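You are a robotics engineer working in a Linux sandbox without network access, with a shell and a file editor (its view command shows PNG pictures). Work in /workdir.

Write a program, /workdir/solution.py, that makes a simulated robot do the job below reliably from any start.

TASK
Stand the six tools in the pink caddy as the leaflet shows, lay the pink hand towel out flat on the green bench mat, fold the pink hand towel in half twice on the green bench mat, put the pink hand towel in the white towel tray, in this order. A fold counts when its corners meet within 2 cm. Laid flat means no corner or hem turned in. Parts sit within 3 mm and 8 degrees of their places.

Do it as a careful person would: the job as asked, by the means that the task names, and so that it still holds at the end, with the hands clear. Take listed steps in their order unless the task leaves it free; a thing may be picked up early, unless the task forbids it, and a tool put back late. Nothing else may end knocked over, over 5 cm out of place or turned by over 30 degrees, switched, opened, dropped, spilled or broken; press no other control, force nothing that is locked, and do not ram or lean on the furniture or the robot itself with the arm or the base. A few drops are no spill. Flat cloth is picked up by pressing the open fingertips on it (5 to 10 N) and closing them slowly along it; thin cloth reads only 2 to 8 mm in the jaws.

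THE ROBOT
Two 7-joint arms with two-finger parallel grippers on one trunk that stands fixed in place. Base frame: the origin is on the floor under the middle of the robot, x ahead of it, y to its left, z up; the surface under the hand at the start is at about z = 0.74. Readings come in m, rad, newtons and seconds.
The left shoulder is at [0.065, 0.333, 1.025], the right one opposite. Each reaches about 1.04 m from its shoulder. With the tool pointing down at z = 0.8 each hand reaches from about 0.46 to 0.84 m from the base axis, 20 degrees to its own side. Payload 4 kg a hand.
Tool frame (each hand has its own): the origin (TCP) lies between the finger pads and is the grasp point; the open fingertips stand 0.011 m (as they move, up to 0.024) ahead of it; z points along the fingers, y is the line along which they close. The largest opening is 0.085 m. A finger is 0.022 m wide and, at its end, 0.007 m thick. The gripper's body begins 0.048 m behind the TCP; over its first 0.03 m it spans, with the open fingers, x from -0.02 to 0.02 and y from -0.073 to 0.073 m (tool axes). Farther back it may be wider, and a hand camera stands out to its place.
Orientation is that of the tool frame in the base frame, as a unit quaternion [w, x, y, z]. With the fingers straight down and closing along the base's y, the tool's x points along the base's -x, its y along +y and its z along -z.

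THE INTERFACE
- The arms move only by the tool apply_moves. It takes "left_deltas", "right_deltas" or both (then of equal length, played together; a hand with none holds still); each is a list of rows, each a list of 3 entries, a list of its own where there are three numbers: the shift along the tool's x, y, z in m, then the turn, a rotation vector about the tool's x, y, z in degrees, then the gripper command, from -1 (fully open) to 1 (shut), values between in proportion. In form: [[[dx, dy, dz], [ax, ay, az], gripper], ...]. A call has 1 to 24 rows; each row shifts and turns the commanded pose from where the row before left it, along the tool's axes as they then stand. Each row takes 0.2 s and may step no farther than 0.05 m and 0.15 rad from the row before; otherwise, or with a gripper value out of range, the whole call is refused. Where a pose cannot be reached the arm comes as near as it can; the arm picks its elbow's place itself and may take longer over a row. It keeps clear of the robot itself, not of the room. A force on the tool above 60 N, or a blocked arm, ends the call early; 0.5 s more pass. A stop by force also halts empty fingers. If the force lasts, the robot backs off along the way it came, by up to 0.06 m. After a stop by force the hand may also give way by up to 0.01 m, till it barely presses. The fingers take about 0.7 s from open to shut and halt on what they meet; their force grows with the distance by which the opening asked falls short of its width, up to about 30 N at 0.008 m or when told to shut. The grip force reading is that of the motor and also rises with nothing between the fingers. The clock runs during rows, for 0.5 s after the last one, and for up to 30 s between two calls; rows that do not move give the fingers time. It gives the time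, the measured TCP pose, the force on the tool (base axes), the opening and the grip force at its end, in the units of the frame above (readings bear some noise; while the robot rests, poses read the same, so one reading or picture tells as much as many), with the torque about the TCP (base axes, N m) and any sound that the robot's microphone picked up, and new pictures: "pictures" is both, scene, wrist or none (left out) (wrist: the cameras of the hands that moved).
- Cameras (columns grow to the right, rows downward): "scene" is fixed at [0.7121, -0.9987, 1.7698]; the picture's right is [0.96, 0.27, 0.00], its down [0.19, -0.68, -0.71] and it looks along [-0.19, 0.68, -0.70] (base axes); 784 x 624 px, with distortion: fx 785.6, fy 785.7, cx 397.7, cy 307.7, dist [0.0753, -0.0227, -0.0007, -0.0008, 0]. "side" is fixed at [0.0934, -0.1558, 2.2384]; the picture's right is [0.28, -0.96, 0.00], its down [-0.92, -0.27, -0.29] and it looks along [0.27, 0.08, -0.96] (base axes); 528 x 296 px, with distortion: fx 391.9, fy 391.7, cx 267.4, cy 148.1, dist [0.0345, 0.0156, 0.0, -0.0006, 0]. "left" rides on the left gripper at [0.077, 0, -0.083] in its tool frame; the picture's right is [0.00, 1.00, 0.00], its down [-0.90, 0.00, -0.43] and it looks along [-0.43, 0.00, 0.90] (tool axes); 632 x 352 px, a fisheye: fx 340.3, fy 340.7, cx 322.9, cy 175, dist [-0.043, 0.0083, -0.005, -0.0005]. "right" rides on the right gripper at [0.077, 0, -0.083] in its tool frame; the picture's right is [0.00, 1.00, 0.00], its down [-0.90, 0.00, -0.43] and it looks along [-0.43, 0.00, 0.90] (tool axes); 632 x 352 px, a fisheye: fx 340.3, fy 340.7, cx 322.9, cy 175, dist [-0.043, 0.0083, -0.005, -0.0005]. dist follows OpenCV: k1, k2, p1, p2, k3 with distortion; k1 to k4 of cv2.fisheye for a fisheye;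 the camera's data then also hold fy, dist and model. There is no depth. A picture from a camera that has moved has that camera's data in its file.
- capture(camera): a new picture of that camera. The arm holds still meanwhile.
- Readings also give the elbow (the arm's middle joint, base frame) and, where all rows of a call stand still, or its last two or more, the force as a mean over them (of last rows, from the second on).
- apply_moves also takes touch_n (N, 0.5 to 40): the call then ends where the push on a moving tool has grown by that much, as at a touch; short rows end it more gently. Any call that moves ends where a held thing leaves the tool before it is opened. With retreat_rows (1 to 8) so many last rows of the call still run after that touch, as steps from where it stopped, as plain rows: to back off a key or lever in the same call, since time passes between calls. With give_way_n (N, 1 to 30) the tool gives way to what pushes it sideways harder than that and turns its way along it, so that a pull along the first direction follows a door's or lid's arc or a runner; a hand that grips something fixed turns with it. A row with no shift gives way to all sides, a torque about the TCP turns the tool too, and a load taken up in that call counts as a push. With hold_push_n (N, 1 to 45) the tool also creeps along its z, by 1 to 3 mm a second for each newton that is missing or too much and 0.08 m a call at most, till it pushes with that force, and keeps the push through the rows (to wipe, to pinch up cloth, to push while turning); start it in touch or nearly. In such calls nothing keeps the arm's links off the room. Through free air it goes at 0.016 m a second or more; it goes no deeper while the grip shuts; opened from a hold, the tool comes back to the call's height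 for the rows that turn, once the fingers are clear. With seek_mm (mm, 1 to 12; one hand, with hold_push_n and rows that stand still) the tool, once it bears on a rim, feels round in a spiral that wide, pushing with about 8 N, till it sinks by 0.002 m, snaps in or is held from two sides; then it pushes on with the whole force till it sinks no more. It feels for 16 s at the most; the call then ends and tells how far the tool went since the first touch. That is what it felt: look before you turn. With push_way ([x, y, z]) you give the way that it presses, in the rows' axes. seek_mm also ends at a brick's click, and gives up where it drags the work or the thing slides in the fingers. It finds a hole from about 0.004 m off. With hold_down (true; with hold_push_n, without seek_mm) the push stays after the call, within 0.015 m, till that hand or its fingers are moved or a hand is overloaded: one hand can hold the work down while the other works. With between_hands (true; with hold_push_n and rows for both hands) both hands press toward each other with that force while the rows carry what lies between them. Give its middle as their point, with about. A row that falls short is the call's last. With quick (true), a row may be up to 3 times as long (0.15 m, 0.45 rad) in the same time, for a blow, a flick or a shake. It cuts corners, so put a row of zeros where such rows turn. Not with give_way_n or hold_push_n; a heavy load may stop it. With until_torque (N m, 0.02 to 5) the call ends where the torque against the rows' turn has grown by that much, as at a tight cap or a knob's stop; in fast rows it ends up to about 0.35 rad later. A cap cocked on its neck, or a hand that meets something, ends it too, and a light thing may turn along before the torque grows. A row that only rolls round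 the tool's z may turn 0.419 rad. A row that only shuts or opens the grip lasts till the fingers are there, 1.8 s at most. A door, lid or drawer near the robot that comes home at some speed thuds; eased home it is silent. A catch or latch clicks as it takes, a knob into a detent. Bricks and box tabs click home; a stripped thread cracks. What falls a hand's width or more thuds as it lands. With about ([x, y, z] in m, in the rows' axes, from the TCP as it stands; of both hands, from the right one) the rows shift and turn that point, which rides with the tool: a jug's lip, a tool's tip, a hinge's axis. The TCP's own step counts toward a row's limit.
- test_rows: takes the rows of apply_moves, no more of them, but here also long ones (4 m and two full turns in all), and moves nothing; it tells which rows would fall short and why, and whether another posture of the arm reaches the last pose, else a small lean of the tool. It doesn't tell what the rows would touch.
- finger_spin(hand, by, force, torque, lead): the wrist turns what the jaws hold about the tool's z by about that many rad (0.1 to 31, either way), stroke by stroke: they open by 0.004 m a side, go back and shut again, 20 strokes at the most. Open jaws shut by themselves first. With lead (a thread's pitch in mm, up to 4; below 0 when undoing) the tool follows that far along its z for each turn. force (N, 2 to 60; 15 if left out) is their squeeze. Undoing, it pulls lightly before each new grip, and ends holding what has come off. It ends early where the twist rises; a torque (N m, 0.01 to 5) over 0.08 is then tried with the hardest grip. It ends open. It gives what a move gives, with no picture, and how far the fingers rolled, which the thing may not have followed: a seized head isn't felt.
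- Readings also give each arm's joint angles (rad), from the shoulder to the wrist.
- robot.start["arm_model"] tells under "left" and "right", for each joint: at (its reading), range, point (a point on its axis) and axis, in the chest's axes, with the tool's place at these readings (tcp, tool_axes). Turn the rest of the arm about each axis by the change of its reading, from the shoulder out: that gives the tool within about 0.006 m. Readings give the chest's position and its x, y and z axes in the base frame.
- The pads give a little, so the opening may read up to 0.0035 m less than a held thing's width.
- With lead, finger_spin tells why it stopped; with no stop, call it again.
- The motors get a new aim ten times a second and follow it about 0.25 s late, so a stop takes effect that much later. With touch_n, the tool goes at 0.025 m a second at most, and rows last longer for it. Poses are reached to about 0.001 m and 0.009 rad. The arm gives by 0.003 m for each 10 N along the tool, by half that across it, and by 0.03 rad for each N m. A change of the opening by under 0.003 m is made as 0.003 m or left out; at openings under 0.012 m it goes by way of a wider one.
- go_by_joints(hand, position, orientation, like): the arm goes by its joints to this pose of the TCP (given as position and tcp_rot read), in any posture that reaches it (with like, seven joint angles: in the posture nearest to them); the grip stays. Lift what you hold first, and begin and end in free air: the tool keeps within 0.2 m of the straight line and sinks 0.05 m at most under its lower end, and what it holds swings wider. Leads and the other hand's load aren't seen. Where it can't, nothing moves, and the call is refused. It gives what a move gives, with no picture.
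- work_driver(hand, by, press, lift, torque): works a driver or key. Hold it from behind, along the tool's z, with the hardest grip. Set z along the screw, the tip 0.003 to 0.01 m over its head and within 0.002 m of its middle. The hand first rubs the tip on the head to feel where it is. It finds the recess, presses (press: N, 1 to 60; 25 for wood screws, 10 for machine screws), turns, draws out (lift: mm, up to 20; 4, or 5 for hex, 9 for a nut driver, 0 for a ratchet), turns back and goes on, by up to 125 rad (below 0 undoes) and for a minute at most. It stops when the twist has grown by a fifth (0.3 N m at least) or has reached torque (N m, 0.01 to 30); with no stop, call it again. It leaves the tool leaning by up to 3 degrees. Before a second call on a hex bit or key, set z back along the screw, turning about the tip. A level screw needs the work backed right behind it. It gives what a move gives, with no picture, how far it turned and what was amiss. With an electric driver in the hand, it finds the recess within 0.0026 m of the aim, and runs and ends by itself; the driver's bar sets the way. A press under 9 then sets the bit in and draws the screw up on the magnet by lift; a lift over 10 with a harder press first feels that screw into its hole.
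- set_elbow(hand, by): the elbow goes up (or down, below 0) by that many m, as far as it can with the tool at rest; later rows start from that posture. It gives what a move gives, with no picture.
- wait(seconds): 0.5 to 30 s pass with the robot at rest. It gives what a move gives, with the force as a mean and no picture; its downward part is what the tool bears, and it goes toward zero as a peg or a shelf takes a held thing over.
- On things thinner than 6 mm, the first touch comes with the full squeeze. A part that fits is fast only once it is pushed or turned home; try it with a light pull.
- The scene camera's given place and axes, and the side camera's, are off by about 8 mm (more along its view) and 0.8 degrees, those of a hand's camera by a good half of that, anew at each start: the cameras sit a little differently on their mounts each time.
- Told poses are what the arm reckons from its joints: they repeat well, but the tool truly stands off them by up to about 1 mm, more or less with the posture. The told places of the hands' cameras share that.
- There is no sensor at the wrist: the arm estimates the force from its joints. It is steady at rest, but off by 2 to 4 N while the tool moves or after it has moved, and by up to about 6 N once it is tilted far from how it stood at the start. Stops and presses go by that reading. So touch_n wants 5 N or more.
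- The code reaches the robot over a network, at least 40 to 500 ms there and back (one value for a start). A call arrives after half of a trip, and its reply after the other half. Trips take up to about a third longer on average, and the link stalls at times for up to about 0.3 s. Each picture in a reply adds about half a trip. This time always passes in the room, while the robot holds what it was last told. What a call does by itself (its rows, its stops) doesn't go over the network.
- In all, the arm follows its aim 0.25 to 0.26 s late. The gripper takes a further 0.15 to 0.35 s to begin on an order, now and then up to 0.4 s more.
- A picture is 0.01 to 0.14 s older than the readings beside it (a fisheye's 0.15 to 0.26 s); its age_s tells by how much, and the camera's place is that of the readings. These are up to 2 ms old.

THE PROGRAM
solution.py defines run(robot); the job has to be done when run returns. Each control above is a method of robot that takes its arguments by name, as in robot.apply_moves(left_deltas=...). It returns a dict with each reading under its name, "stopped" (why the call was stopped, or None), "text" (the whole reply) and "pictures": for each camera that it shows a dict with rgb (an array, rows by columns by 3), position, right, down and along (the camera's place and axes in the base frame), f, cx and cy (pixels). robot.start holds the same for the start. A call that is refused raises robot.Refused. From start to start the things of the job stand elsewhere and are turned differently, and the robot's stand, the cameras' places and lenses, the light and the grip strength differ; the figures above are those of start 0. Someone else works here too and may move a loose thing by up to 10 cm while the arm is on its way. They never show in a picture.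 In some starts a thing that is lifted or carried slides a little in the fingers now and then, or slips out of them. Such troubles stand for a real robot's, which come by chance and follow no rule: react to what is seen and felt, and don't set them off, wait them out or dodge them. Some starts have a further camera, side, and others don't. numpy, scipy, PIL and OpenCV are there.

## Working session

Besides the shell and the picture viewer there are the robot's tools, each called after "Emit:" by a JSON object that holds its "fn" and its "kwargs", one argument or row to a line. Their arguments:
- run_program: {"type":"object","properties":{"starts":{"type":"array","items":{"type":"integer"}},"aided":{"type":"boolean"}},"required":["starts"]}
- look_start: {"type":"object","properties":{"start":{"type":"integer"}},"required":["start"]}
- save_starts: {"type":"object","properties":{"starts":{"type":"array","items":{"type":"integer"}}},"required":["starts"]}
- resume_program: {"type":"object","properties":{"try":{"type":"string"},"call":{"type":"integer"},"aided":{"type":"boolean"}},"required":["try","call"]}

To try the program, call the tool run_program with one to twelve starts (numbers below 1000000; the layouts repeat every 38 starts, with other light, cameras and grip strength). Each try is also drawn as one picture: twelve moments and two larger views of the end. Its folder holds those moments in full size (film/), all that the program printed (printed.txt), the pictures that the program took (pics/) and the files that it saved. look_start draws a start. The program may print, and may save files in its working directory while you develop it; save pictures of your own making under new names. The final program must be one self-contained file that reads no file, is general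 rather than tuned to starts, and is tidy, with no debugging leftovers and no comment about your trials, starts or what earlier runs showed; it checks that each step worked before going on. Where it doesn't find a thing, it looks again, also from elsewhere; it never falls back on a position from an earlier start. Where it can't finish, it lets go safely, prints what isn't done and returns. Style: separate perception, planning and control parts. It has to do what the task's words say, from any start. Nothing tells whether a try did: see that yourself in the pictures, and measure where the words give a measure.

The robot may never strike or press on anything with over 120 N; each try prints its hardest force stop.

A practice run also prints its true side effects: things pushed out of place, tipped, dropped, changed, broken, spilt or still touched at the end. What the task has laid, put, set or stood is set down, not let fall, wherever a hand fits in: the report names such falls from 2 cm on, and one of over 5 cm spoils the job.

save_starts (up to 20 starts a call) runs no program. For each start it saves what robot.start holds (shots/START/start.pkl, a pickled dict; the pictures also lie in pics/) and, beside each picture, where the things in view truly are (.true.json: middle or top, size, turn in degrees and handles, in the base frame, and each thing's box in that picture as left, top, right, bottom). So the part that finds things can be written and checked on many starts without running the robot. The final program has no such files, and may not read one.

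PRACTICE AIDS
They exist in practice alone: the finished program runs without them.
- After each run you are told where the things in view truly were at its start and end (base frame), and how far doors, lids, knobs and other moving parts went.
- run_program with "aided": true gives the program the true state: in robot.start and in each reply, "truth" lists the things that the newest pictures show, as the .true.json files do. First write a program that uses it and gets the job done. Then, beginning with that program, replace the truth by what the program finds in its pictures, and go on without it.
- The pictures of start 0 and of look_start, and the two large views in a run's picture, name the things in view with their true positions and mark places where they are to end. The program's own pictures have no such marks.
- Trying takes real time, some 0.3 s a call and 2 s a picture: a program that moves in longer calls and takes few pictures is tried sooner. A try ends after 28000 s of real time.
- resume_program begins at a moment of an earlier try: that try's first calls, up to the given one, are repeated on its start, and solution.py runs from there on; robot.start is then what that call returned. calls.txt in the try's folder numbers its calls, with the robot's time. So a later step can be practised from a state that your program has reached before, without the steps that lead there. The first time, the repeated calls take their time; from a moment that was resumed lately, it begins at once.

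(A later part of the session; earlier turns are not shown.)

```bash
cd /workdir && cat src/c_towel.py
```

```text
# ---------------------------------------------------------------- the towel's outline

OUTLINE_STEP = 0.002
TOWEL_COLOURS = ("towel", "washed-out towel")


def towel_outline(views, mat, z=BENCH_Z + CLOTH):
    """The outline of the towel from above, counterclockwise in even steps, or None."""
    chart = bench_chart(mat, 0.001)
    mask = cv2.GaussianBlur(chart.shows(views, TOWEL_COLOURS, z), (0, 0), 1.0) > 0.5
    contours, _ = cv2.findContours(mask.astype(np.uint8), cv2.RETR_EXTERNAL, cv2.CHAIN_APPROX_NONE)
    if not contours:
        return None
    outline = ndimage.gaussian_filter1d(chart.place(max(contours, key=cv2.contourArea)[:, 0]), 1.5, axis=0, mode="wrap")
    if abs(area_of(outline)) < 0.004:
        return None
    outline = np.r_[outline, outline[:1]][::int(np.sign(area_of(outline)))]
    along = np.r_[0, np.cumsum(np.linalg.norm(np.diff(outline, axis=0), axis=1))]
    steps = np.arange(0, along[-1], OUTLINE_STEP)
    return np.stack([np.interp(steps, along, outline[:, k]) for k in range(2)], axis=1)


def edge_offset(view, points, outward, z):
    """How far outward of the points the towel ends, or None where the view does not show it."""
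    steps = np.arange(-0.035, 0.035, 0.0005)
    lines = at_height(points[:, None] + steps[:, None] * outward, z)
    towel = np.max([view.shows(colour, lines) for colour in TOWEL_COLOURS], axis=0)
    inside, outside = (ndimage.uniform_filter1d(share, 8, axis=1) for share in (towel, view.covers(lines) - towel))
    clarity = inside[:, :-8] + outside[:, 8:]
    found = steps[4:-4][clarity.argmax(axis=1)][clarity.max(axis=1) > 1.6]
    return float(np.median(found)) if len(found) >= 4 else None


def corner_offset(view, corner, endward, sideward, inset, z):
    """How far a corner of the towel lies from where it is expected, or None.

    The end's edge is measured about the inset from the side, the side's edge near the corner.
    """
    spread = np.linspace(-1, 1, 17)[:, None]
    beyond = edge_offset(view, corner - (inset + 0.01 + 0.02 * spread) * sideward, endward, z)
    if beyond is None:
        return None
    beside = edge_offset(view, corner + (beyond - 0.035 + 0.025 * spread) * endward, sideward, z)
    return None if beside is None else beyond * endward + beside * sideward


def cross(a, b):
    return a[..., 0] * b[..., 1] - a[..., 1] * b[..., 0]


def area_of(outline):
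    return cross(outline, np.roll(outline, -1, axis=0)).sum() / 2


def seen_whole(outline, view):
    """Whether the view shows the bench all round the outline."""
    outward = unit(np.roll(outline, -3, axis=0) - np.roll(outline, 3, axis=0))[:, ::-1] * [1, -1]
    return (view.covers(at_height(outline + 0.005 * outward, BENCH_Z)) < 0.5).sum() < 3


def heap_of(outline):
    """The crumpled towel as a thing to keep clear of: its shape and pose."""
    middle = outline.mean(axis=0)
    hull = cv2.convexHull((outline - middle).astype(np.float32))
    section = cv2.approxPolyDP(hull, 0.005, True)[:, 0].astype(float)
    return Shape("towel", [Solid("towel", section, 0, 0.05)]), upright(middle, BENCH_Z, 0)


@dataclass(eq=False)
class Tip:
    """A point of the outline that stands out, and the headings in which the outline comes and goes."""
    point: np.ndarray
    coming: float
    going: float

    @property
    def angle(self):
        return 180 - wrap(self.going - self.coming)

    @property
    def outward(self):
        return self.coming + wrap(self.going - self.coming) / 2 - 90


def tips_of(outline):
    def ahead(steps):
        return np.roll(outline, -steps, axis=0)

    before, after = unit(outline - ahead(-10)), unit(ahead(10) - outline)
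    turn = np.degrees(np.arctan2(cross(before, after), (before * after).sum(axis=1)))
    peaks = np.flatnonzero((turn >= ndimage.maximum_filter1d(turn, 21, mode="wrap")) & (turn > 30))
    return [Tip(outline[k], heading(ahead(-3)[k] - ahead(-16)[k]), heading(ahead(16)[k] - ahead(3)[k])) for k in peaks]


class Sheet:
    """The four-sided figure that fits an outline: its corners, counterclockwise, and how well it fits."""

    def __init__(self, outline):
        self.outline = outline
        corners = cv2.boxPoints(cv2.minAreaRect((outline * 1000).astype(np.float32))).astype(float) / 1000
        self.corners = corners[::int(np.sign(area_of(corners)))]
        for _ in range(3):
            depths = self.depths(outline)
            nearest = np.abs(depths).argmin(axis=1)
            lines = [self.side_line(k, outline[nearest == k]) for k in range(4)]
            self.corners = np.array([p + u * cross(q - p, v) / cross(u, v)
                                     for (p, u), (q, v) in zip(lines[-1:] + lines, lines)])
        self.dent = np.abs(self.depths(outline).min(axis=1)).max()
        self.bluntness = np.linalg.norm(self.corners[:, None] - outline, axis=-1).min(axis=1)

    @property
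    def edges(self):
        return np.roll(self.corners, -1, axis=0) - self.corners

    @property
    def sides(self):
        return np.linalg.norm(self.edges, axis=1)

    @property
    def middle(self):
        return self.corners.mean(axis=0)

    @property
    def share(self):
        """How much of the towel's face the outline encloses."""
        return area_of(self.outline) / (TOWEL_LENGTH * TOWEL_WIDTH)

    def moved(self, middle, turn):
        return Sheet(middle + (self.outline - self.middle) @ rot("z", turn)[:2, :2].T)

    def depths(self, points):
        """How far inside each of the sides the points lie."""
        return cross(unit(self.edges), points[:, None] - self.corners)

    def side_line(self, k, points):
        """A point on the line that fits the points of a side, and its direction."""
        along = unit(self.edges[k])
        if len(points) < 15:
            return self.corners[k], along
        vx, vy, x, y = cv2.fitLine((points * 1000).astype(np.float32), cv2.DIST_HUBER, 1.0, 0.01, 0.01).ravel()
        fitted = np.array([vx, vy], float)
        return np.array([x, y], float) / 1000, fitted if abs(fitted @ along) > 0.9 else along

    def toward(self, bearing):
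        """The number of the side that faces most nearly this way."""
        return int(cross(direction(bearing), unit(self.edges)).argmax())

    def misfit(self, length, width):
        """How far the sides are, at most, from those of such a rectangle."""
        return min(np.abs(self.sides - np.tile(pair, 2)).max() for pair in ((length, width), (width, length)))

    def is_flat(self):
        return (self.misfit(TOWEL_LENGTH, TOWEL_WIDTH) < 0.01 and self.bluntness.max() < 0.008 and self.dent < 0.008
                and self.share > 0.97)

    def is_folded(self, times):
        """Whether the figure is that of the towel after so many folds."""
        length, width = (TOWEL_WIDTH + 0.004, TOWEL_LENGTH / 2) if times == 1 else (TOWEL_LENGTH / 2, TOWEL_WIDTH / 2 + 0.005)
        return self.misfit(length, width) < 0.006 + 0.008 * times and max(self.dent, self.bluntness.max()) < 0.004 + 0.007 * times


def log_brightness(view, points, z):
    return sample(np.log(view.image.sum(axis=-1) + 10).astype(np.float32), view.project(at_height(points, z)))


def has_flap(view, sheet, z):
    """Whether edges show in the middle of the towel, as those of a corner that is turned in."""
    chart = Chart(sheet.corners.min(axis=0), sheet.corners.max(axis=0), 0.001)
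    edges = ndimage.gaussian_gradient_magnitude(log_brightness(view, chart.xy, z), 1.2) > 0.028
    return (sheet.depths(chart.xy[edges]).min(axis=1, initial=1.0) > 0.035).sum() > 30


def corner_spread(view, sheet, open_way, hem_way, z):
    """How far apart the corners of the twice folded towel lie, measured toward its open edge.

    The top layer ends at the innermost drop in brightness. The bottom one is hidden, but the two are one piece.
    """
    k = sheet.toward(open_way)
    at_end = (sheet.edges[k] @ direction(hem_way)) > 0
    corner, crease = sheet.corners[[(k + 1) % 4, (k + 2) % 4] if at_end else [k, k - 1]]
    outward, inward = unit(corner - crease), unit(sheet.edges[k]) * (-1 if at_end else 1)
    steps, depth = np.arange(-0.05, -0.004, 0.001), np.linalg.norm(corner - crease)
    lines = corner + np.arange(0.008, 0.04, 0.001)[:, None, None] * inward + steps[:, None] * outward
    drop = -ndimage.gaussian_filter(log_brightness(view, lines, z), (2.5, 1.2), order=(0, 1))
    peaks = (drop > 0.011) & (drop >= ndimage.maximum_filter1d(drop, 5, axis=1))
    top = -np.median(np.where(peaks.any(axis=1), steps[peaks.argmax(axis=1)], 0.0))
    return top + max(0.0, 1.7 * (depth - top - TOWEL_WIDTH / 2))
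```

```bash
cd /workdir && cat src/e_rig.py src/f_run.py && cat dev/hooks.py dev/x18.py dev/res.py dev/x15.py dev/skip.py
```

```text
# ======================================================================================
# Control
# ======================================================================================


class Rig:
    """The robot's readings, moves and cameras."""

    def __init__(self, robot):
        self.robot, self.readings = robot, robot.start
        self.arms = {hand: ArmModel(robot.start, hand) for hand in HANDS}
        self.opening = {hand: self.width(hand) if self.width(hand) > 0.03 else 0.0 for hand in HANDS}
        self.aims = {hand: self.pose(hand) for hand in HANDS}
        self.mount_errors, self.greys = {}, {}

    def pose(self, hand):
        w, x, y, z = self.readings[f"{hand}_tcp_rot"]
        return Pose(self.readings[f"{hand}_position"], Rotation.from_quat([x, y, z, w]).as_matrix())

    def joints(self, hand):
        return np.array(self.readings[f"{hand}_joint angles"])

    def width(self, hand):
        return self.readings[f"{hand}_gripper_width"]

    def force(self, hand):
        return np.array(self.readings[f"{hand}_contact_force"])

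    def view(self, camera, picture):
        view = View(picture, self.mount_errors.get(camera), self.greys.get(camera))
        self.greys.setdefault(camera, view.grey)
        if camera in HANDS:
            fingers = gripper(self.width(camera)).solids[:6]
            view.blank_out(fingers, self.pose(camera), 3 if camera in self.mount_errors else 16)
        return view

    def look(self, camera):
        return self.view(camera, self.robot.capture(camera=camera)["pictures"][camera])

    def call(self, control, **arguments):
        """Runs one of the robot's controls. True if it ran to its end."""
        try:
            self.readings = getattr(self.robot, control)(**arguments)
        except self.robot.Refused as refusal:
            raise Setback(f"a move was refused: {refusal}")
        for hand, aim in self.aims.items():
            now = self.pose(hand)
            if self.readings["stopped"] or np.linalg.norm(aim.p - now.p) + 0.1 * np.linalg.norm(aim.turn_to(now)) > 0.004:
                self.aims[hand] = now
        return not self.readings["stopped"]

    def glide(self, paths, opening=None, step=0.035, rows=1, rest=0, **guards):
        """Moves the hands straight from pose to pose, the fingers going evenly to the opening.

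        Each stretch takes at least so many rows; rest rows follow. True if nothing stopped it.
        """
        trail = {hand: [self.aims[hand]] for hand in paths}
        for goals in zip(*paths.values()):
            starts = [trail[hand][-1] for hand in paths]
            count = max([rows] + [steps_between(a, b, step, 0.14) for a, b in zip(starts, goals)])
            for hand, a, b in zip(paths, starts, goals):
                trail[hand] += [a.toward(b, (k + 1) / count) for k in range(count)]
        widths = {}
        for hand, poses in trail.items():
            last = self.opening[hand] if opening is None else opening
            widths[hand] = np.r_[np.linspace(self.opening[hand], last, len(poses)), [last] * rest]
            poses += poses[-1:] * rest
        return all(self.play({hand: (trail[hand][k:k + 25], widths[hand][k + 1:k + 25]) for hand in paths}, **guards)
                   for k in range(0, len(poses) - 1, 24))

    def play(self, moves, **guards):
        """One call of apply_moves: for each hand its poses, and the openings from the second pose on."""
        rows = {}
        for hand, (poses, widths) in moves.items():
            grips = np.clip(1 - 2 * widths / FULL_OPENING, -1, 1).tolist()
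            rows[f"{hand}_deltas"] = [[a.to_local(b.p).tolist(), np.degrees(a.turn_to(b)).tolist(), grip]
                                      for a, b, grip in zip(poses, poses[1:], grips)]
            self.aims[hand], self.opening[hand] = poses[-1], widths[-1]
        return self.call("apply_moves", **rows, **guards)

    def set_fingers(self, hands, opening, rows=1, rest=1, **guards):
        return self.glide({hand: [self.aims[hand]] for hand in hands}, opening, rows=rows, rest=rest, **guards)

    def swing(self, hand, pose, posture):
        x, y, z, w = Rotation.from_matrix(pose.R).as_quat().tolist()
        self.aims[hand] = pose
        return self.call("go_by_joints", hand=hand, position=pose.p.tolist(), orientation=[w, x, y, z],
                         like=posture.tolist())


def other(hand):
    return HANDS[1 - HANDS.index(hand)]


class Bench:
    """What is known of the things on the bench, and moves that keep clear of them."""

    def __init__(self, rig):
        self.rig, self.things, self.held = rig, {}, {hand: {} for hand in HANDS}

    def around(self, hand, *ignored):
        things = {shape: pose for shape, pose in self.things.items() if shape not in ignored}
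        return Surroundings(self.rig.arms[hand], things, self.rig.arms[other(hand)], self.rig.joints(other(hand)))

    def load(self, hand):
        return {gripper(max(self.rig.opening[hand], self.rig.width(hand))): ORIGIN, **self.held[hand]}

    def travel(self, hand, goal):
        """Takes the hand to a pose by way of the free air above the things."""
        rig = self.rig
        routes = plan_journey(self.around(hand), rig.pose(hand), rig.joints(hand), goal, self.load(hand))
        if routes is None:
            raise NoWay(f"the {hand} hand has no clear way")
        for route in routes:
            if route.straight:
                arrived = rig.glide({hand: route.up + [route.over] + route.down})
            else:
                arrived = ((not route.up or rig.glide({hand: route.up})) and rig.swing(hand, route.over, route.posture)
                           and (not route.down or rig.glide({hand: route.down})))
            if not arrived:
                break
        if np.linalg.norm(rig.pose(hand).p - goal.p) > 0.01:
            raise Setback(f"the {hand} hand was stopped on its way")

    def rise(self, hand):
        way = self.around(hand).ascent(self.rig.pose(hand), self.load(hand))
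        if way:
            self.rig.glide({hand: way})

    def look_at(self, hand, target, yaw, height, pitch=0.0):
        """A view of the target, or None where the hand cannot get to such a place."""
        pose = plan_look(self.around(hand), target, yaw, height, pitch)
        if pose is None:
            return None
        if not self.held[hand] and self.rig.opening[hand] < FULL_OPENING:
            self.rise(hand)
            self.rig.set_fingers([hand], FULL_OPENING, rest=0)
        try:
            self.travel(hand, pose)
        except NoWay:
            return None
        return self.rig.look(hand)

    def look_round(self, hand, target, yaws, height):
        views = [self.look_at(hand, target, yaw, height) for yaw in yaws]
        return [view for view in views if view is not None]

    def park(self, hand):
        """Takes the hand up and to its own side."""
        side = 1 if hand == "left" else -1
        for x, y in itertools.product((-0.08, 0.0, 0.08), (0.33, 0.25)):
            pose = Pose(self.things[MAT].p + [x, side * y, 0.3], hand_axes(180, 10))
            pose = self.rig.arms[hand].within_reach(pose)
            if np.linalg.norm(self.rig.pose(hand).p - pose.p) < 0.005:
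                return
            if self.rig.arms[hand].posture(pose) is not None:
                return self.travel(hand, pose)

    def search(self, hand, finder, targets, what):
        """Looks from one place after another till the finder finds its thing in the view."""
        for target, yaw in targets:
            view = self.look_at(hand, target, yaw, 0.42, 12)
            found = None if view is None else finder(view)
            if found is not None:
                return found
        raise Setback(f"the {what} was not found")

    def find_mat(self):
        """Finds the mat, which also places the furniture, and the towel that lies on it."""
        rig = self.rig
        views = [rig.view(camera, picture) for camera, picture in rig.robot.start["pictures"].items()]
        mat = find_mat(views)
        for hand in HANDS if mat is None else ():
            rig.glide({hand: [rig.pose(hand).raised(0.06) @ Pose(np.zeros(3), rot("y", 15))]})
            views += [rig.look(hand), rig.look("scene")]
            mat = find_mat(views)
        if mat is None:
            raise Setback("the mat was not found")
        self.things[MAT] = mat
        outline = towel_outline(views, mat, BENCH_Z + 0.015)
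        if outline is not None:
            self.things.update([heap_of(outline)])


def run(robot):
    bench = Bench(Rig(robot))
    try:
        bench.find_mat()
        CaddyJob(bench).run()
        TowelJob(bench).run()
    except Setback as setback:
        print(f"Not done: {setback}.")


# ---- development logging
import time as _time
_LOG = open("log.txt", "a"); _T = {}; _t0 = _time.time(); _RIG = []
np.set_printoptions(precision=4, suppress=True, linewidth=200)
def log(*a):
    print(f"{_RIG[0].readings['time'] if _RIG else 0:6.1f} {_time.time()-_t0:5.0f}", *a, file=_LOG, flush=True)
def _note(r):
    for x in r.get("truth") or []: _T[x["name"]] = x
_NAMES = {"caddy": "manicure caddy", "parts board": "left manicure caddy parts board"}
def _tr(shape):
    x = _T.get(_NAMES.get(shape.name, shape.name))
    return "" if not x or "centre" not in x else f"TRUE {x['centre']} yaw {x.get('yaw')} tilt {x.get('tilt')} z {x.get('foot_top_z')}"
def _ps(P): return "None" if P is None else f"{P.p} yaw {P.yaw:.1f} z {P.R[:,2].round(3)}"
def _wrap(owner, name, after=None, before=None):
    f = owner[name] if isinstance(owner, dict) else getattr(owner, name)
    def g(*a, **k):
        if before: before(*a, **k)
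        r = f(*a, **k)
        if after: after(r, *a, **k)
        return r
    if isinstance(owner, dict): owner[name] = g
    else: setattr(owner, name, g)
_N = [0]
def _called(r, rig, control, **k):
    L = rig.readings; _note(L); _N[0] += 1
    hands = [h for h in HANDS if h + "_deltas" in k or k.get("hand") == h]
    n = max([len(v) for kk, v in k.items() if kk.endswith("_deltas")] or [0])
    g = {kk: v for kk, v in k.items() if kk in ("touch_n", "hold_push_n", "seek_mm", "quick")}
    extra = [l[:200] for l in L["text"].split("\n") if l and not l.startswith(("left_", "right_", "time", "chest", "left joints", "right joints", "stops so", "hardest"))]
    log(f"  #{_N[0]} {control[:5]} {n or ''} {g or ''}", *[f"| {h[0]} {L[h+'_position']} e={((rig.pose(h).p-rig.aims[h].p)*1e3).round(1)} {np.degrees(rig.aims[h].turn_to(rig.pose(h))).round(1)} F={L[h+'_contact_force']} w={L[h+'_gripper_width']} gf={L[h+'_finger_force']}" for h in hands], (L["stopped"] or "")[:60], [x for x in extra if not x.startswith("stopped in row")] or "")
_wrap(Rig, "call", _called)
def _init(r, rig, robot):
    _RIG[:] = [rig]; _note(robot.start); cap = robot.capture
    def capture(**k):
        x = cap(**k); _note(x); _N[0] += 1; log(f"  #{_N[0]} capture", k["camera"]); return x
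    try: robot.capture = capture
    except Exception as e: log("no capture hook", e)
_wrap(Rig, "__init__", _init)
G = globals()
_QUIET = [0]
def _loud(name, after):
    def before(*a, **k): _QUIET[0] += 1
    def aft(r, *a, **k): _QUIET[0] -= 1; after(r, *a, **k)
    _wrap(G, name, aft, before)
_loud("find_holder", lambda r, sh, *a: log("find", sh.name, _ps(r), _tr(sh)))
_loud("find_tool", lambda r, sh, *a: log("find", sh.name, _ps(r), _tr(sh)))
_wrap(G, "find_mat", lambda r, *a: log("mat", _ps(r)))
_wrap(G, "find_tray", lambda r, *a: log("tray", _ps(r), _T.get("towel tray")))
_wrap(G, "track", lambda r, sh, *a, **k: _QUIET[0] or log("track", sh.name, r[1].met, "/", r[1].expected, (r[1].values * 1000).round(1), _ps(r[0]), _tr(sh)))
_wrap(G, "calibrate", lambda r, *a, **k: log("calibrate", (r[2].values * 1000).round(1), r[2].met, "/", r[2].expected))
def _held(r, tool, held, hand, view, tipped):
    x = _T.get(tool.name) or {}
    def e(P): return None if P is None or not x else ((np.array(x["centre"]) - (hand @ P).to_world(UP * tool.height / 2)) * 1e3).round(1)
    log("INHAND", tool.name, "true-nominal", e(held), "true-fit", e(r), "fit tip", r and np.degrees(held.turn_to(r)).round(0), "tilt", x.get("tilt"), "yaw", x and round(wrap(x["yaw"] - (hand @ held).yaw, tool.symmetry), 1))
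    _dump("held", tool=tool.name, held=(held.p, held.R), hand=(hand.p, hand.R), view=view.src)
_wrap(G, "find_held", _held)
_wrap(G, "plan_seating", lambda r, a, tool, *_: log("plan", tool.name, r))
_wrap(G, "plan_relay", lambda r, a, tool, pose: log("relay", tool.name, r and (r[0], _ps(r[1]))))
_wrap(G, "plan_route", lambda r, *a: (r is None or r.gap < 0.012) and log("route gap", r and r.gap))
def _sb(self, *a): Exception.__init__(self, *a); log("SETBACK", *a)
Setback.__init__ = _sb

import pickle as _pk
def _viewed(r, rig, camera, picture): r.src = (dict(picture), rig.mount_errors.get(camera), rig.greys.get(camera), rig.width(camera) if camera in HANDS else None, (rig.pose(camera).p, rig.pose(camera).R) if camera in HANDS else None)
_wrap(Rig, "view", _viewed)
def _dump(kind, **k):
    with open(f"d{_N[0]:03d}_{kind}.pkl", "wb") as f: _pk.dump(dict(k, truth=dict(_T)), f)

def _towel(tag=""):
    x = _T.get("pink hand towel") or {}
    c = np.array(x.get("own_corners", np.zeros((4, 3))))
    d = lambda i, j: int(round(np.linalg.norm(c[i] - c[j]) * 1e3))
    log("TOWEL", tag, (c * 1000).round().astype(int).tolist(), "sides", [d(i, (i + 1) % 4) for i in range(4)], "diag", [d(0, 2), d(1, 3)], "open", x.get("lies_open"), "top", x.get("top_z"))
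def _looked(r, job, *a, **k):
    s = r; r = s.outline; _towel("look")
    log("SHEET", (s.corners * 1000).round().astype(int).tolist(), "sides", (s.sides * 1000).round(), "dent %.1f" % (s.dent * 1e3), "blunt", (s.bluntness * 1000).round(), "area %.3f" % (area_of(r) / TOWEL_LENGTH / TOWEL_WIDTH))
    _dump("towel", view=job.view.src, outline=r, things={sh.name: (P.p, P.R) for sh, P in job.things.items()}, place=job.place, ways=list(job.ways))
_wrap(TowelJob, "look", _looked)
def _carry(job, holds, lay, *a, **k):
    fold = isinstance(lay, Turnover)
    log("CARRY", *[f"{h} {H.pose.p} yaw {wrap(H.pose.yaw+180):.0f} cost {H.cost:.1f}" for h, H in holds.items()], "way", lay.way + 180 * isinstance(lay, Stowing), "kind", ("F" if fold else "L") + str(next(iter(holds.values())).pinch.layers))
    _dump("carry", holds={h: (H.pose.p, H.pose.R) for h, H in holds.items()})
_wrap(TowelJob, "carry", None, _carry); _wrap(TowelJob, "turn_over", None, _carry)
_wrap(TowelJob, "slide", None, lambda job, hand, path: log("CARRY", hand, "way", job.ways[1] + wrap(path[-1].yaw - path[0].yaw), "kind S4"))
def _co(r, view, corner, endward, sideward, inset, z):
    x = _T.get("pink hand towel") or {}; c = np.array(x.get("own_corners", np.zeros((4, 3))))[:, :2]
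    near = c[np.linalg.norm(c - corner, axis=1) < 0.045]; M = np.array([endward, sideward])
    log("CORNER", None if r is None else (M @ r * 1e3).round(1), "true", ((near - corner) @ M.T * 1e3).round(1).tolist())
    _dump("corner", view=view.src, args=(corner, endward, sideward, inset, z))
_wrap(G, "corner_offset", _co)
_wrap(G, "calibrate", lambda r, views, things, *a, **k: _dump("calib", views=[v.src for v in views], things={sh.name: (P.p, P.R) for sh, P in things.items()}, error=r[0]))
_wrap(G, "corner_spread", lambda r, *a: log("VERDICT est%.0f" % (r * 1e3)))
_wrap(G, "has_flap", lambda r, *a: r and log("VERDICT flap"))
_wrap(Sheet, "is_folded", lambda r, s, n: r or log("VERDICT notfolded", n))
def peek(job, point, way, elevation, dist, off_axis=40):
    pitch = -(90 - elevation) + off_axis
    R = hand_axes(way + 180, pitch); ray = R @ rot("y", -off_axis) @ UP
    pose = Pose(at_height(point, BENCH_Z + 0.01) - ray * dist - R @ CAMERA_ON_HAND, R)
    for hand in HANDS[::-1]:
        around = job.bench.around(hand); q = around.arm.posture(pose); load = {gripper(FULL_OPENING): ORIGIN}
        if q is None or min(around.gap(pose, load, q), around.leaflet_gap(pose, load) + 0.02) < 0.005: continue
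        try:
            job.bench.park(other(hand)); job.bench.rise(hand); job.rig.set_fingers([hand], FULL_OPENING, rest=0)
            job.bench.travel(hand, pose); v = job.rig.look(hand)
        except Setback: continue
        _dump("peek", view=v.src, point=point, way=way, elevation=elevation, ways=job.ways); job.bench.rise(hand); return v
def close_up(job, sheet, corner, eye, height=0.25):
    job.bench.park(other(eye))
    for yaw in (180, 90, 270):
        v = job.bench.look_at(eye, corner, yaw, height, 8)
        if v is not None:
            return _dump("close", view=v.src, corner=corner, ways=job.ways, outline=sheet.outline, far=job.view.src)
def inspect(job, sheet, eye):
    hem, opn = job.ways
    corner = sheet.corners[(sheet.corners @ (direction(hem) + direction(opn))).argmax()]
    close_up(job, sheet, corner, eye); peek(job, corner, opn + wrap(hem - opn) / 3, 50, 0.25)

import os as _os, json as _json, glob as _glob
_RUN = int(_os.path.basename(_os.getcwd())[:3])
def resumed(robot, src):
    d = _pk.load(open(src, "rb")); log("keys", "arm_model" in robot.start)
    rig = Rig(robot); bench = Bench(rig)
    rig.mount_errors["left"], rig.greys["left"] = d["view"][1], d["view"][2]
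    shapes = {s.name: s for s in [MAT, TRAY, CADDY, BOARD] + TOOLS}
    for n, P in d["things"].items(): bench.things[shapes[n]] = Pose(*P)
    job = TowelJob(bench); job.place = d["place"]
    return job, Sheet(d["outline"])
def side_look(job, point, way):
    """camera looks at the point from the bearing 'way'"""
    for pitch, out in ((-25, 0.0),):
        R = hand_axes(way + 180, pitch); look = R @ np.array([-0.43, 0, 0.9])
        pose = Pose(at_height(point, BENCH_Z) - look * 0.19 - R @ CAMERA_ON_HAND, R)
        job.rig.set_fingers(["left"], FULL_OPENING, rest=0)
        try: job.bench.travel("left", pose); job.rig.look("left")
        except Setback: pass
def right_cam(job, src):
    job.rig.mount_errors["right"] = _pk.load(open(sorted(_glob.glob(f"/workdir/runs/{src}/d*_calib.pkl"))[1], "rb"))["error"]
def setf(fold, **k):
    log("VERDICT", " ".join(str(v).replace(" ", "") for v in k.values()))
    for a, b in k.items(): setattr(fold, a, b)
def offs(tag, way):
    c = np.array(_T["pink hand towel"]["own_corners"]); o = _ORDER[0] if _ORDER else _ORDER.append(np.argsort(c[:, 2])) or _ORDER[0]
    M = rot("z", way).T; d = (c[o[1:]] - c[o[0]]) @ M.T * 1e3
    log("OFFS", tag, "A", (c[o[0]] * 1e3).round().astype(int).tolist(), *["%+d,%+d,%+d" % tuple(v.round()) for v in d], "=%.0f" % max(np.linalg.norm(a[:2] - b[:2]) * 1e3 for a in c for b in c), "^%.0f" % (_T["pink hand towel"]["top_z"] * 1e3 - 740))
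_ORDER = []
def side_cam(job, point, way, dist=0.27, pitch=-35):
    R = hand_axes(way + 180, pitch); look = R @ np.array([-0.43, 0, 0.9])
    pose = Pose(at_height(point, BENCH_Z) - look * dist - R @ CAMERA_ON_HAND, R)
    job.rig.set_fingers(["left"], FULL_OPENING, rest=0); job.bench.travel("left", pose); job.eye = "right"
import re as _re
_START = int(_os.path.basename(_os.getcwd()).split("start")[1].split("_")[0])
def resume_at(robot, run, call, base=None):
    """job and sheet at a look of an earlier try (base: the try that it was resumed from)"""
    src = f"{run:03d}_start{_START}"; pk = f"/workdir/runs/{src}/d{call:03d}_towel.pkl"
    job, sheet = resumed(robot, pk); d = _pk.load(open(pk, "rb"))
    right_cam(job, f"{base or run:03d}_start{_START}")
    pic, err, grey, width, pose = d["view"]; job.view = View(pic, err, grey); job.view.src = d["view"]
    job.rig.mount_errors["left"] = _pk.load(open(sorted(_glob.glob(f"/workdir/runs/{base or run:03d}_start{_START}/d*_calib.pkl"))[0], "rb"))["error"]
    job.rig.greys.clear()
    job.ways = d.get("ways", []); log("ways", job.ways)
    _T.update(d["truth"]); _towel("look")
    return job, sheet
def run(robot):
    job, sheet = resume_at(robot, 53, 109); job.ways = [0.06, -90.5]; offs("0", job)
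    trials(job, sheet)

def _skip(self):
    self.bench.park(other(self.hand)); self.find_holders(); self.calibrate()
    for tool in TOOLS:
        x = _T.get(tool.name)
        if x and not x["tilt"]: self.things[tool] = upright(x["centre"], x["foot_top_z"][0], x["yaw"])
CaddyJob.run = _skip
```

```bash
cd /workdir && cat src/e_tools.py && cat dev/st.py && python3 dev/st.py '067_*'
```

```text
# ---------------------------------------------------------------- filling the caddy


class CaddyJob:
    """Stands the tools in the caddy, with the left hand."""

    hand = "left"

    def __init__(self, bench):
        self.bench, self.rig, self.things = bench, bench.rig, bench.things
        self.seated, self.grip_width, self.opening, self.picked_at, self.gripped = [], 0.0, 0.0, None, None

    # Finding the things

    def places_to_look(self):
        mat = self.things[MAT].p
        return [(mat + [x, y, 0], yaw) for x, y, yaw in
                [(0, 0.33, 180), (-0.1, 0.33, 90), (0.1, 0.33, 150), (-0.1, 0.1, 180), (0, 0.48, 90), (0.05, -0.1, 180)]]

    def find_holders(self):
        def both(view):
            found = {shape: find_holder(shape, [view], without(self.things, *TOOLS) | {MAT: self.things[MAT]})
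                     for shape in missing}
            self.things.update({shape: pose for shape, pose in found.items() if pose is not None})
            missing[:] = [shape for shape, pose in found.items() if pose is None]
            return None if missing else True

        missing = [CADDY, BOARD]
        self.bench.search(self.hand, both, self.places_to_look(), "caddy or the board")
        self.things.update({tool: socket(tool, CADDY, self.things[CADDY]) for tool in self.seated})

    def calibrate(self):
        """Finds how the hand's camera sits, from views of the caddy from three sides."""
        for height in (0.25, 0.29):
            views = self.bench.look_round(self.hand, self.things[CADDY].p, (180, 100, 20), height)
            error, poses, fit = calibrate(views, self.things, [CADDY, MAT])
            if len(views) > 1 and fit.share > 0.5:
                self.rig.mount_errors[self.hand] = error
                self.things.update(poses)
                return
            self.find_holders()
        raise Setback("the hand's camera could not be set against the caddy")

    def find_tools(self):
        """Finds the board and all tools that are not yet in the caddy."""
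        missing = [tool for tool in TOOLS if tool not in self.seated]
        for tool in missing:
            self.things.pop(tool, None)
        middles = [self.things[BOARD].p, self.things[CADDY].p] + [place for place, _ in self.places_to_look()[:4]]
        for k, middle in enumerate(middles):
            views = self.bench.look_round(self.hand, middle, (20, 100, 180)[::1 if k % 2 == 0 else -1], 0.33)
            if k == 0:
                board = find_holder(BOARD, views, self.things)
                self.things[BOARD] = self.things[BOARD] if board is None else board
            for tool in list(missing):
                pose = find_tool(tool, views, self.things)
                if pose is not None:
                    self.things[tool] = pose
                    missing.remove(tool)
            if not missing:
                return
        raise Setback(f"the {missing[0].name} was not found")

    def still_there(self, shape, view, exact=True):
        """Checks in the view that a thing has not been moved, and refines its place where the view allows."""
        hand = self.rig.pose(self.hand)
        things = self.things | {tool: hand @ held for tool, held in self.bench.held[self.hand].items()}
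        pose, fit = track(shape, self.things[shape], [view], things, leeway=(0.002, 0.002, 0.02))
        if fit.expected < 30:
            return True
        if exact and fit.share > 0.4:
            self.things[shape] = pose
        if shape in TOOLS and likeness(shape, self.things[shape].p[None], pose.R[:, 2], [view])[0] > 0.4:
            return True
        return fit.share > (0.25 if exact else 0.08)

    # Handling one tool

    def pick(self, tool, grip):
        bench, rig, hand = self.bench, self.rig, self.hand
        goal, width, self.opening = grip.on(tool, self.things[tool]), grip.width(tool), grip.opening(tool)
        view = bench.look_at(hand, self.things[tool].to_world(UP * tool.height / 2), wrap(goal.yaw + 180), 0.27)
        loose = [BOARD] + [shape for shape in TOOLS if shape not in self.seated]
        if view is not None and not all(self.still_there(shape, view, shape is tool) for shape in loose):
            raise Setback("something has been moved")
        goal = grip.on(tool, self.things[tool])
        top = self.things[tool].to_world(tool.wireframe)[:, 2].max()
        above = top + 0.012 - lowest({gripper(self.opening): ORIGIN}, goal)
        rig.set_fingers([hand], self.opening, rest=0)
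        bench.travel(hand, rig.arms[hand].within_reach(goal.raised(above)))
        if not self.still_there(tool, rig.look(hand)):
            raise Setback(f"the {tool.name} has been moved")
        goal = grip.on(tool, self.things[tool])
        rig.glide({hand: [rig.arms[hand].within_reach(goal.raised(above)), goal]}, step=0.005, touch_n=9)
        if rig.pose(hand).p[2] - goal.p[2] > 0.003:
            raise Setback(f"the fingers met something above the {tool.name}")
        rig.set_fingers([hand], max(0.0, width - 0.01), rows=5, rest=2)
        if not width - tool.squash < rig.width(hand) < width + 0.0015 or rig.width(hand) < 0.0005:
            rig.set_fingers([hand], self.opening)
            bench.rise(hand)
            raise Setback(f"the {tool.name} is not rightly between the pads")
        self.picked_at = pose = self.things.pop(tool)
        bench.held[hand][tool] = Pose(rig.pose(hand).p, goal.R).inverse() @ pose.shifted(
            goal.R[:, 1] * (goal.R[:, 1] @ (rig.pose(hand).p - goal.p)))
        self.grip_width, self.gripped = rig.width(hand), bench.held[hand][tool]
        rig.glide({hand: [rig.pose(hand).raised(0.03)]}, step=0.012)

    def look_at_load(self, tool, tipped):
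        """Checks that the tool is still in the hand, and finds how it sits there. Gives the view."""
        if self.rig.width(self.hand) < self.grip_width - 0.002:
            raise Setback(f"the {tool.name} has slipped out")
        view = self.rig.look(self.hand)
        self.bench.held[self.hand][tool] = find_held(tool, self.gripped, self.rig.pose(self.hand), view, tipped) or self.gripped
        return view

    def release(self, tool):
        bench, rig, hand = self.bench, self.rig, self.hand
        self.things[tool] = rig.pose(hand) @ bench.held[hand].pop(tool)
        rig.set_fingers([hand], self.opening, rows=3)
        bench.rise(hand)

    def foot_height(self, tool):
        """How high the held tool's foot is above the floor of the sockets."""
        return (self.rig.pose(self.hand) @ self.bench.held[self.hand][tool]).p[2] - BENCH_Z - CADDY_FLOOR

    def feel_in(self, tool, hand_pose, turn):
        """Lowers the tool into its socket, feeling round where it meets the rim. True once it is down."""
        rig, hand = self.rig, self.hand
        rig.glide({hand: [hand_pose(turn, SOCKET_DEPTH + 0.005), hand_pose(turn, -0.002)]}, step=0.004, touch_n=8)
        for twist in (12, -12, 24, -24) if tool.creased else ():
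            if self.foot_height(tool) > SOCKET_DEPTH - 0.005:
                rig.glide({hand: [rig.pose(hand).raised(0.005), hand_pose(turn + twist, SOCKET_DEPTH + 0.004)]})
                rig.glide({hand: [hand_pose(turn + twist, -0.002)]}, step=0.004, touch_n=8)
        if self.foot_height(tool) > SOCKET_DEPTH - 0.005:
            if tool.creased:
                rig.glide({hand: [rig.pose(hand).raised(0.005), hand_pose(turn, SOCKET_DEPTH + 0.002)]})
            rig.set_fingers([hand], None, rows=4, rest=0, hold_push_n=10, seek_mm=4,
                            push_way=(rig.pose(hand).R.T @ -UP).tolist())
        if 0.003 < self.foot_height(tool) < SOCKET_DEPTH - 0.003:
            rig.glide({hand: [rig.pose(hand).raised(-self.foot_height(tool) - 0.002)]}, step=0.004, touch_n=12)
        return self.foot_height(tool) < 0.012

    def seat(self, tool, turn):
        """Stands the held tool in its socket."""
        bench, rig, hand = self.bench, self.rig, self.hand

        def hand_pose(turn, height):
            return seat_in_caddy(tool, self.things[CADDY], turn).raised(height) @ bench.held[hand][tool].inverse()

        for attempt in range(3):
            bench.travel(hand, bench.around(hand).ascent(hand_pose(turn, SOCKET_DEPTH), bench.load(hand))[-1])
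            if not self.still_there(CADDY, self.look_at_load(tool, attempt > 0)):
                self.find_holders()
                continue
            bench.travel(hand, hand_pose(turn, SOCKET_DEPTH + 0.012))
            if self.still_there(CADDY, self.look_at_load(tool, attempt > 0)):
                if self.feel_in(tool, hand_pose, turn):
                    return self.release(tool)
                rig.glide({hand: [rig.pose(hand).raised(SOCKET_DEPTH + 0.012 - self.foot_height(tool))]}, step=0.01)
        raise Setback(f"the {tool.name} does not go into its socket")

    def set_down(self, tool, rest):
        """Sets the held tool down on the bench."""
        bench, rig, hand = self.bench, self.rig, self.hand
        goal = rest @ bench.held[hand][tool].inverse()
        bench.travel(hand, goal.raised(0.035))
        rig.glide({hand: [goal.raised(-0.003)]}, step=0.003, touch_n=6)
        self.release(tool)

    def is_seated(self, tool):
        return np.linalg.norm(self.things[tool].p - socket(tool, CADDY, self.things[CADDY]).p) < 0.004

    def confirm_seated(self, tool):
        """Looks whether the tool stands on the floor of its socket."""
        self.rig.set_fingers([self.hand], FULL_OPENING, rest=2)
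        self.things[tool] = socket(tool, CADDY, self.things[CADDY])
        if not self.still_there(tool, self.rig.look(self.hand)) or not self.is_seated(tool):
            raise Setback(f"the {tool.name} does not stand in its socket")

    def move_on(self, tool, tried):
        """Takes the tool to its socket, or to a place from which it can go there."""
        around = self.bench.around(self.hand, tool)
        plan = plan_seating(around, tool, self.things[tool], tried) or plan_seating(around, tool, self.things[tool])
        if plan is None:
            relay = plan_relay(around, tool, self.things[tool])
            if relay is None:
                raise Setback(f"the {tool.name} cannot be gripped where it is")
            self.pick(tool, relay[0])
            self.set_down(tool, relay[1])
        else:
            tried.append(plan)
            self.pick(tool, plan[0])
            self.seat(tool, plan[1])
            self.confirm_seated(tool)

    def stand(self, tool):
        tried, trouble = [], None
        for _ in range(7):
            try:
                if trouble:
                    self.start_afresh()
                    trouble = None
                if not self.is_seated(tool):
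                    self.move_on(tool, tried)
                if self.is_seated(tool):
                    return self.seated.append(tool)
            except Setback as setback:
                trouble = setback
        raise trouble or Setback(f"the {tool.name} did not get to its socket")

    def put_back(self):
        """Sets what is still in the hand down where it came from."""
        held = self.bench.held[self.hand]
        if self.rig.width(self.hand) < self.grip_width - 0.002:
            held.clear()
        for tool in list(held):
            self.set_down(tool, self.picked_at)

    def start_afresh(self):
        self.put_back()
        self.bench.rise(self.hand)
        self.find_holders()
        self.find_tools()

    def run(self):
        self.bench.park(other(self.hand))
        self.find_holders()
        self.calibrate()
        self.find_tools()
        for tool in TOOLS:
            self.stand(tool)
import sys,re,glob,ast,numpy as np
V='-v' in sys.argv
def fmt(v): return '%+d,%+d'%tuple(np.round(v))
for f in sorted(sum([glob.glob(f'/workdir/runs/{p}/log.txt') for p in sys.argv[1:]],[]),key=lambda f:int(f.split('start')[-1].split('/')[0].split('_')[0])):
    out=[]; kind=''; order=None; g=''; pend=False
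    for l in open(f):
        if 'CARRY' in l:
            way=float(l.split(' way ')[1].split()[0]); kind=l.split()[-1]; out.append('|%s w%d'%(kind,round(way)))
            u=np.array([np.cos(np.radians(way)),np.sin(np.radians(way))]); M=np.array([u,[-u[1],u[0]]])
        m=re.findall(r' w=([0-9.]+)',l)
        if pend and m: out.append('g'+'/'.join('%.0f'%(float(x)*1e3) for x in m)); pend=False
        if 'hold_push' in l and m and float(m[0])<0.03: pend=True
        if 'left the' in l: out.append('SLIP')
        if 'tool passed' in l: out.append('FORCE')
        if 'SETBACK' in l: out.append('['+l.split('SETBACK')[1].strip()[:50]+']')
        if 'VERDICT' in l: out.append('<'+l.split('VERDICT')[1].strip()[:60]+'>')
        if 'TOWEL' in l:
            c=np.array(ast.literal_eval(re.search(r'\[\[.*?\]\]',l).group()),float); o=l.split(' open ')[1].split()[0]; tag=l.split('TOWEL')[1].split()[0]
            if tag=='hang':
                if kind=='F1': rear=np.argsort(c[:,:2]@u)[:2]; rear=sorted(rear,key=lambda i:-c[i,:2]@M[1]); tops=rear
                if kind=='F2' : i=int(np.argmin([c[t,:2]@u for t in tops])); order=[3-tops[1-i],tops[1-i],tops[i],3-tops[i]]
            if tag!='look' and not V: continue
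            if tag!='look': o=tag[:2]
            if kind=='F1' and tag!='hang': out.append(f"{o} L{fmt(M@(c[tops[0]]-c[3-tops[0]])[:2])} R{fmt(M@(c[tops[1]]-c[3-tops[1]])[:2])}")
            elif kind in('F2','L4','S4') and order and not(kind=='F2' and tag=='hang'):
                h=max(np.linalg.norm(a[:2]-b[:2]) for a in c for b in c)
                out.append(f"{o} "+' '.join(fmt(M@(c[i]-c[order[0]])[:2]) for i in order[1:])+f" ={h:.0f} ^{float(l.split()[-1])*1000-740:.0f}")
            elif tag=='look': out.append(o)
    print(f.split('/')[-2][9:],' '.join(out).replace('|L1 ','|'))
76 0.44 |w0 FORCE g4/4 1.0 |F1 w0 g7/7 g3/3 0.52 L-7,+11 R+5,+13 |F2 w90 g7 0.28 +11,+7 -1,-9 -4,-6 =20 ^35 <est7> |S4 w85 0.28 +11,+7 -1,-10 -4,-7 =21 ^35 g10 0.27 +9,+6 +3,-12 -5,-9 =21 ^43 <est8> g15 0.27 +5,-1 -3,-16 -10,-14 =20 ^35 <est7>
77 0.47 |w3 g4/6 0.92 |w183 g4/4 1.0 |F1 w3 g6/4 g3/3 0.53 L-9,+9 R+3,+11 |F2 w94 g7 0.28 +10,+9 +10,-9 +4,-8 =19 ^36 <notfolded 2>
79 0.49 |w0 g4/4 1.0 |F1 w0 g8/7 g3/3 0.52 L-9,+10 R+4,+11 |F2 w90 g14 0.27 +10,+9 +4,-5 -2,-3 =17 ^36 <est7> |S4 w71 0.28 +10,+9 +3,-6 -3,-5 =19 ^35 g17 0.27 +0,+5 -7,-11 -18,-12 =25 ^41 <est10> g14 0.27 -9,+4 -16,-13 -26,-12 =28 ^35 <est15>
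81 0.38 |w0 g6/4 1.0 |w180 g4/4 1.0 |F1 w-1 g5/12 SLIP g4/2 0.56 L+36,-10 R+35,-6 <notfolded 1>
83 0.36 |w0 g10/4 0.97 |w180 FORCE g4/4 1.0 |F1 w0 g3/6 g3/4 0.53 L-4,+7 R+5,+9 |F2 w92 g7 0.27 +7,+4 +11,-7 -1,-6 =13 ^35 <est11> |S4 w88 0.27 +7,+3 +10,-8 -2,-7 =13 ^34 g11 0.26 -1,-1 -1,-15 -15,-13 =19 ^40 <est12> g13 0.26 +1,+0 -1,-15 -18,-14 =23 ^32 <est15>
84 0.38 |w0 g7/5 0.89 |w180 g4/5 1.0 |F1 w-180 g8/8 g4/4 0.52 L+1,-12 R-7,-9 |F2 w89 g8 0.26 +9,-6 +4,+3 +4,+2 =11 ^36 <est0> |S4 w108 0.27 +10,-6 +4,+4 +4,+2 =11 ^36 g13 0.26 +12,-5 +10,+4 +3,+1 =13 ^43 <est6> g12 0.26 +10,-4 +10,+5 +2,+0 =11 ^38 <est6>
89 0.4 |w177 g4/13 0.57 |w177 g4/14 0.62 |w177 g4/12 0.7 |w177 g4/10 0.67 |w-3 g6 0.71 |w-3 g5 0.65 [time]
90 0.44 |w0 g4/7 1.0 |w180 g4/4 1.0 |F1 w180 g8/8 g6/3 0.53 L-3,-11 R-8,-9 |F2 w89 g7 0.27 +9,-9 +3,+3 -2,+6 =19 ^33 <est6> |S4 w101 0.27 +8,-9 +2,+4 -3,+7 =19 ^33 g10 0.26 +13,-9 +8,+4 -1,+2 =17 ^41 <est8> g12 0.26 +3,-13 -1,+1 -7,-2 =15 ^38 <est7>
95 0.47 |w0 g4/4 1.0 |F1 w-179 g3/6 g3/3 0.52 L+4,-9 R-8,-5 |F2 w88 g7 0.27 +6,-6 +3,+5 +1,+0 =11 ^34 <est0> |S4 w62 SLIP 0.27 +6,-7 +3,+4 +1,-2 =11 ^32 g10 0.25 +7,-5 -1,+8 +4,+0 =15 ^43 <est0> g12 0.26 +8,-5 +2,+9 +4,+0 =15 ^35 <est0>
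96 0.4 |w0 g4/8 0.97 |w180 g4/4 1.0 |w0 g4/4 1.0 |F1 w-179 g7/8 g6/5 0.53 L+1,-13 R-4,-7 |F2 w89 g7 0.27 +8,-3 +5,+7 +0,+4 =11 ^35 <est6> |S4 w113 0.28 +7,-3 +4,+7 +0,+5 =11 ^34 g10 0.27 +11,-4 +7,+9 +2,+7 =14 ^46 <est6> g12 0.26 +14,-5 +8,+11 +5,+3 =17 ^42 <est7>
100 0.4 |w0 g4/7 0.68 |w180 g4/9 0.68 |w0 g4 0.51 |w0 g4/4 1.0 |F1 w1 g8/5 g6/3 0.5 L+9,-8 R-10,-6 |F2 w-90 g7 0.28 +9,-9 +9,+0 +2,-7 =13 ^36 <est10> |S4 w-268 SLIP 0.27 +15,-9 +14,-1 +6,-8 =17 ^34 g11 0.26 +14,-9 +14,+0 +3,-7 =17 ^42 <est8> g10 0.26 +9,-4 +9,+4 +2,-5 =11 ^35 <est7>
103 0.42 |w0 g5/8 0.91 |w180 g4/4 1.0 |F1 w0 g4/4 g3/4 0.51 L-3,+6 R+16,+13 |F2 w91 g13 0.27 +6,+3 +10,-8 +0,+4 =16 ^37 <est14> |S4 w81 0.28 +5,+3 +9,-9 -1,+3 =16 ^35 g12 0.27 +1,-2 +8,-13 -7,-9 =15 ^43 <est14> g14 0.27 -4,-7 -1,-16 -19,-14 =24 ^34 <est15>
```

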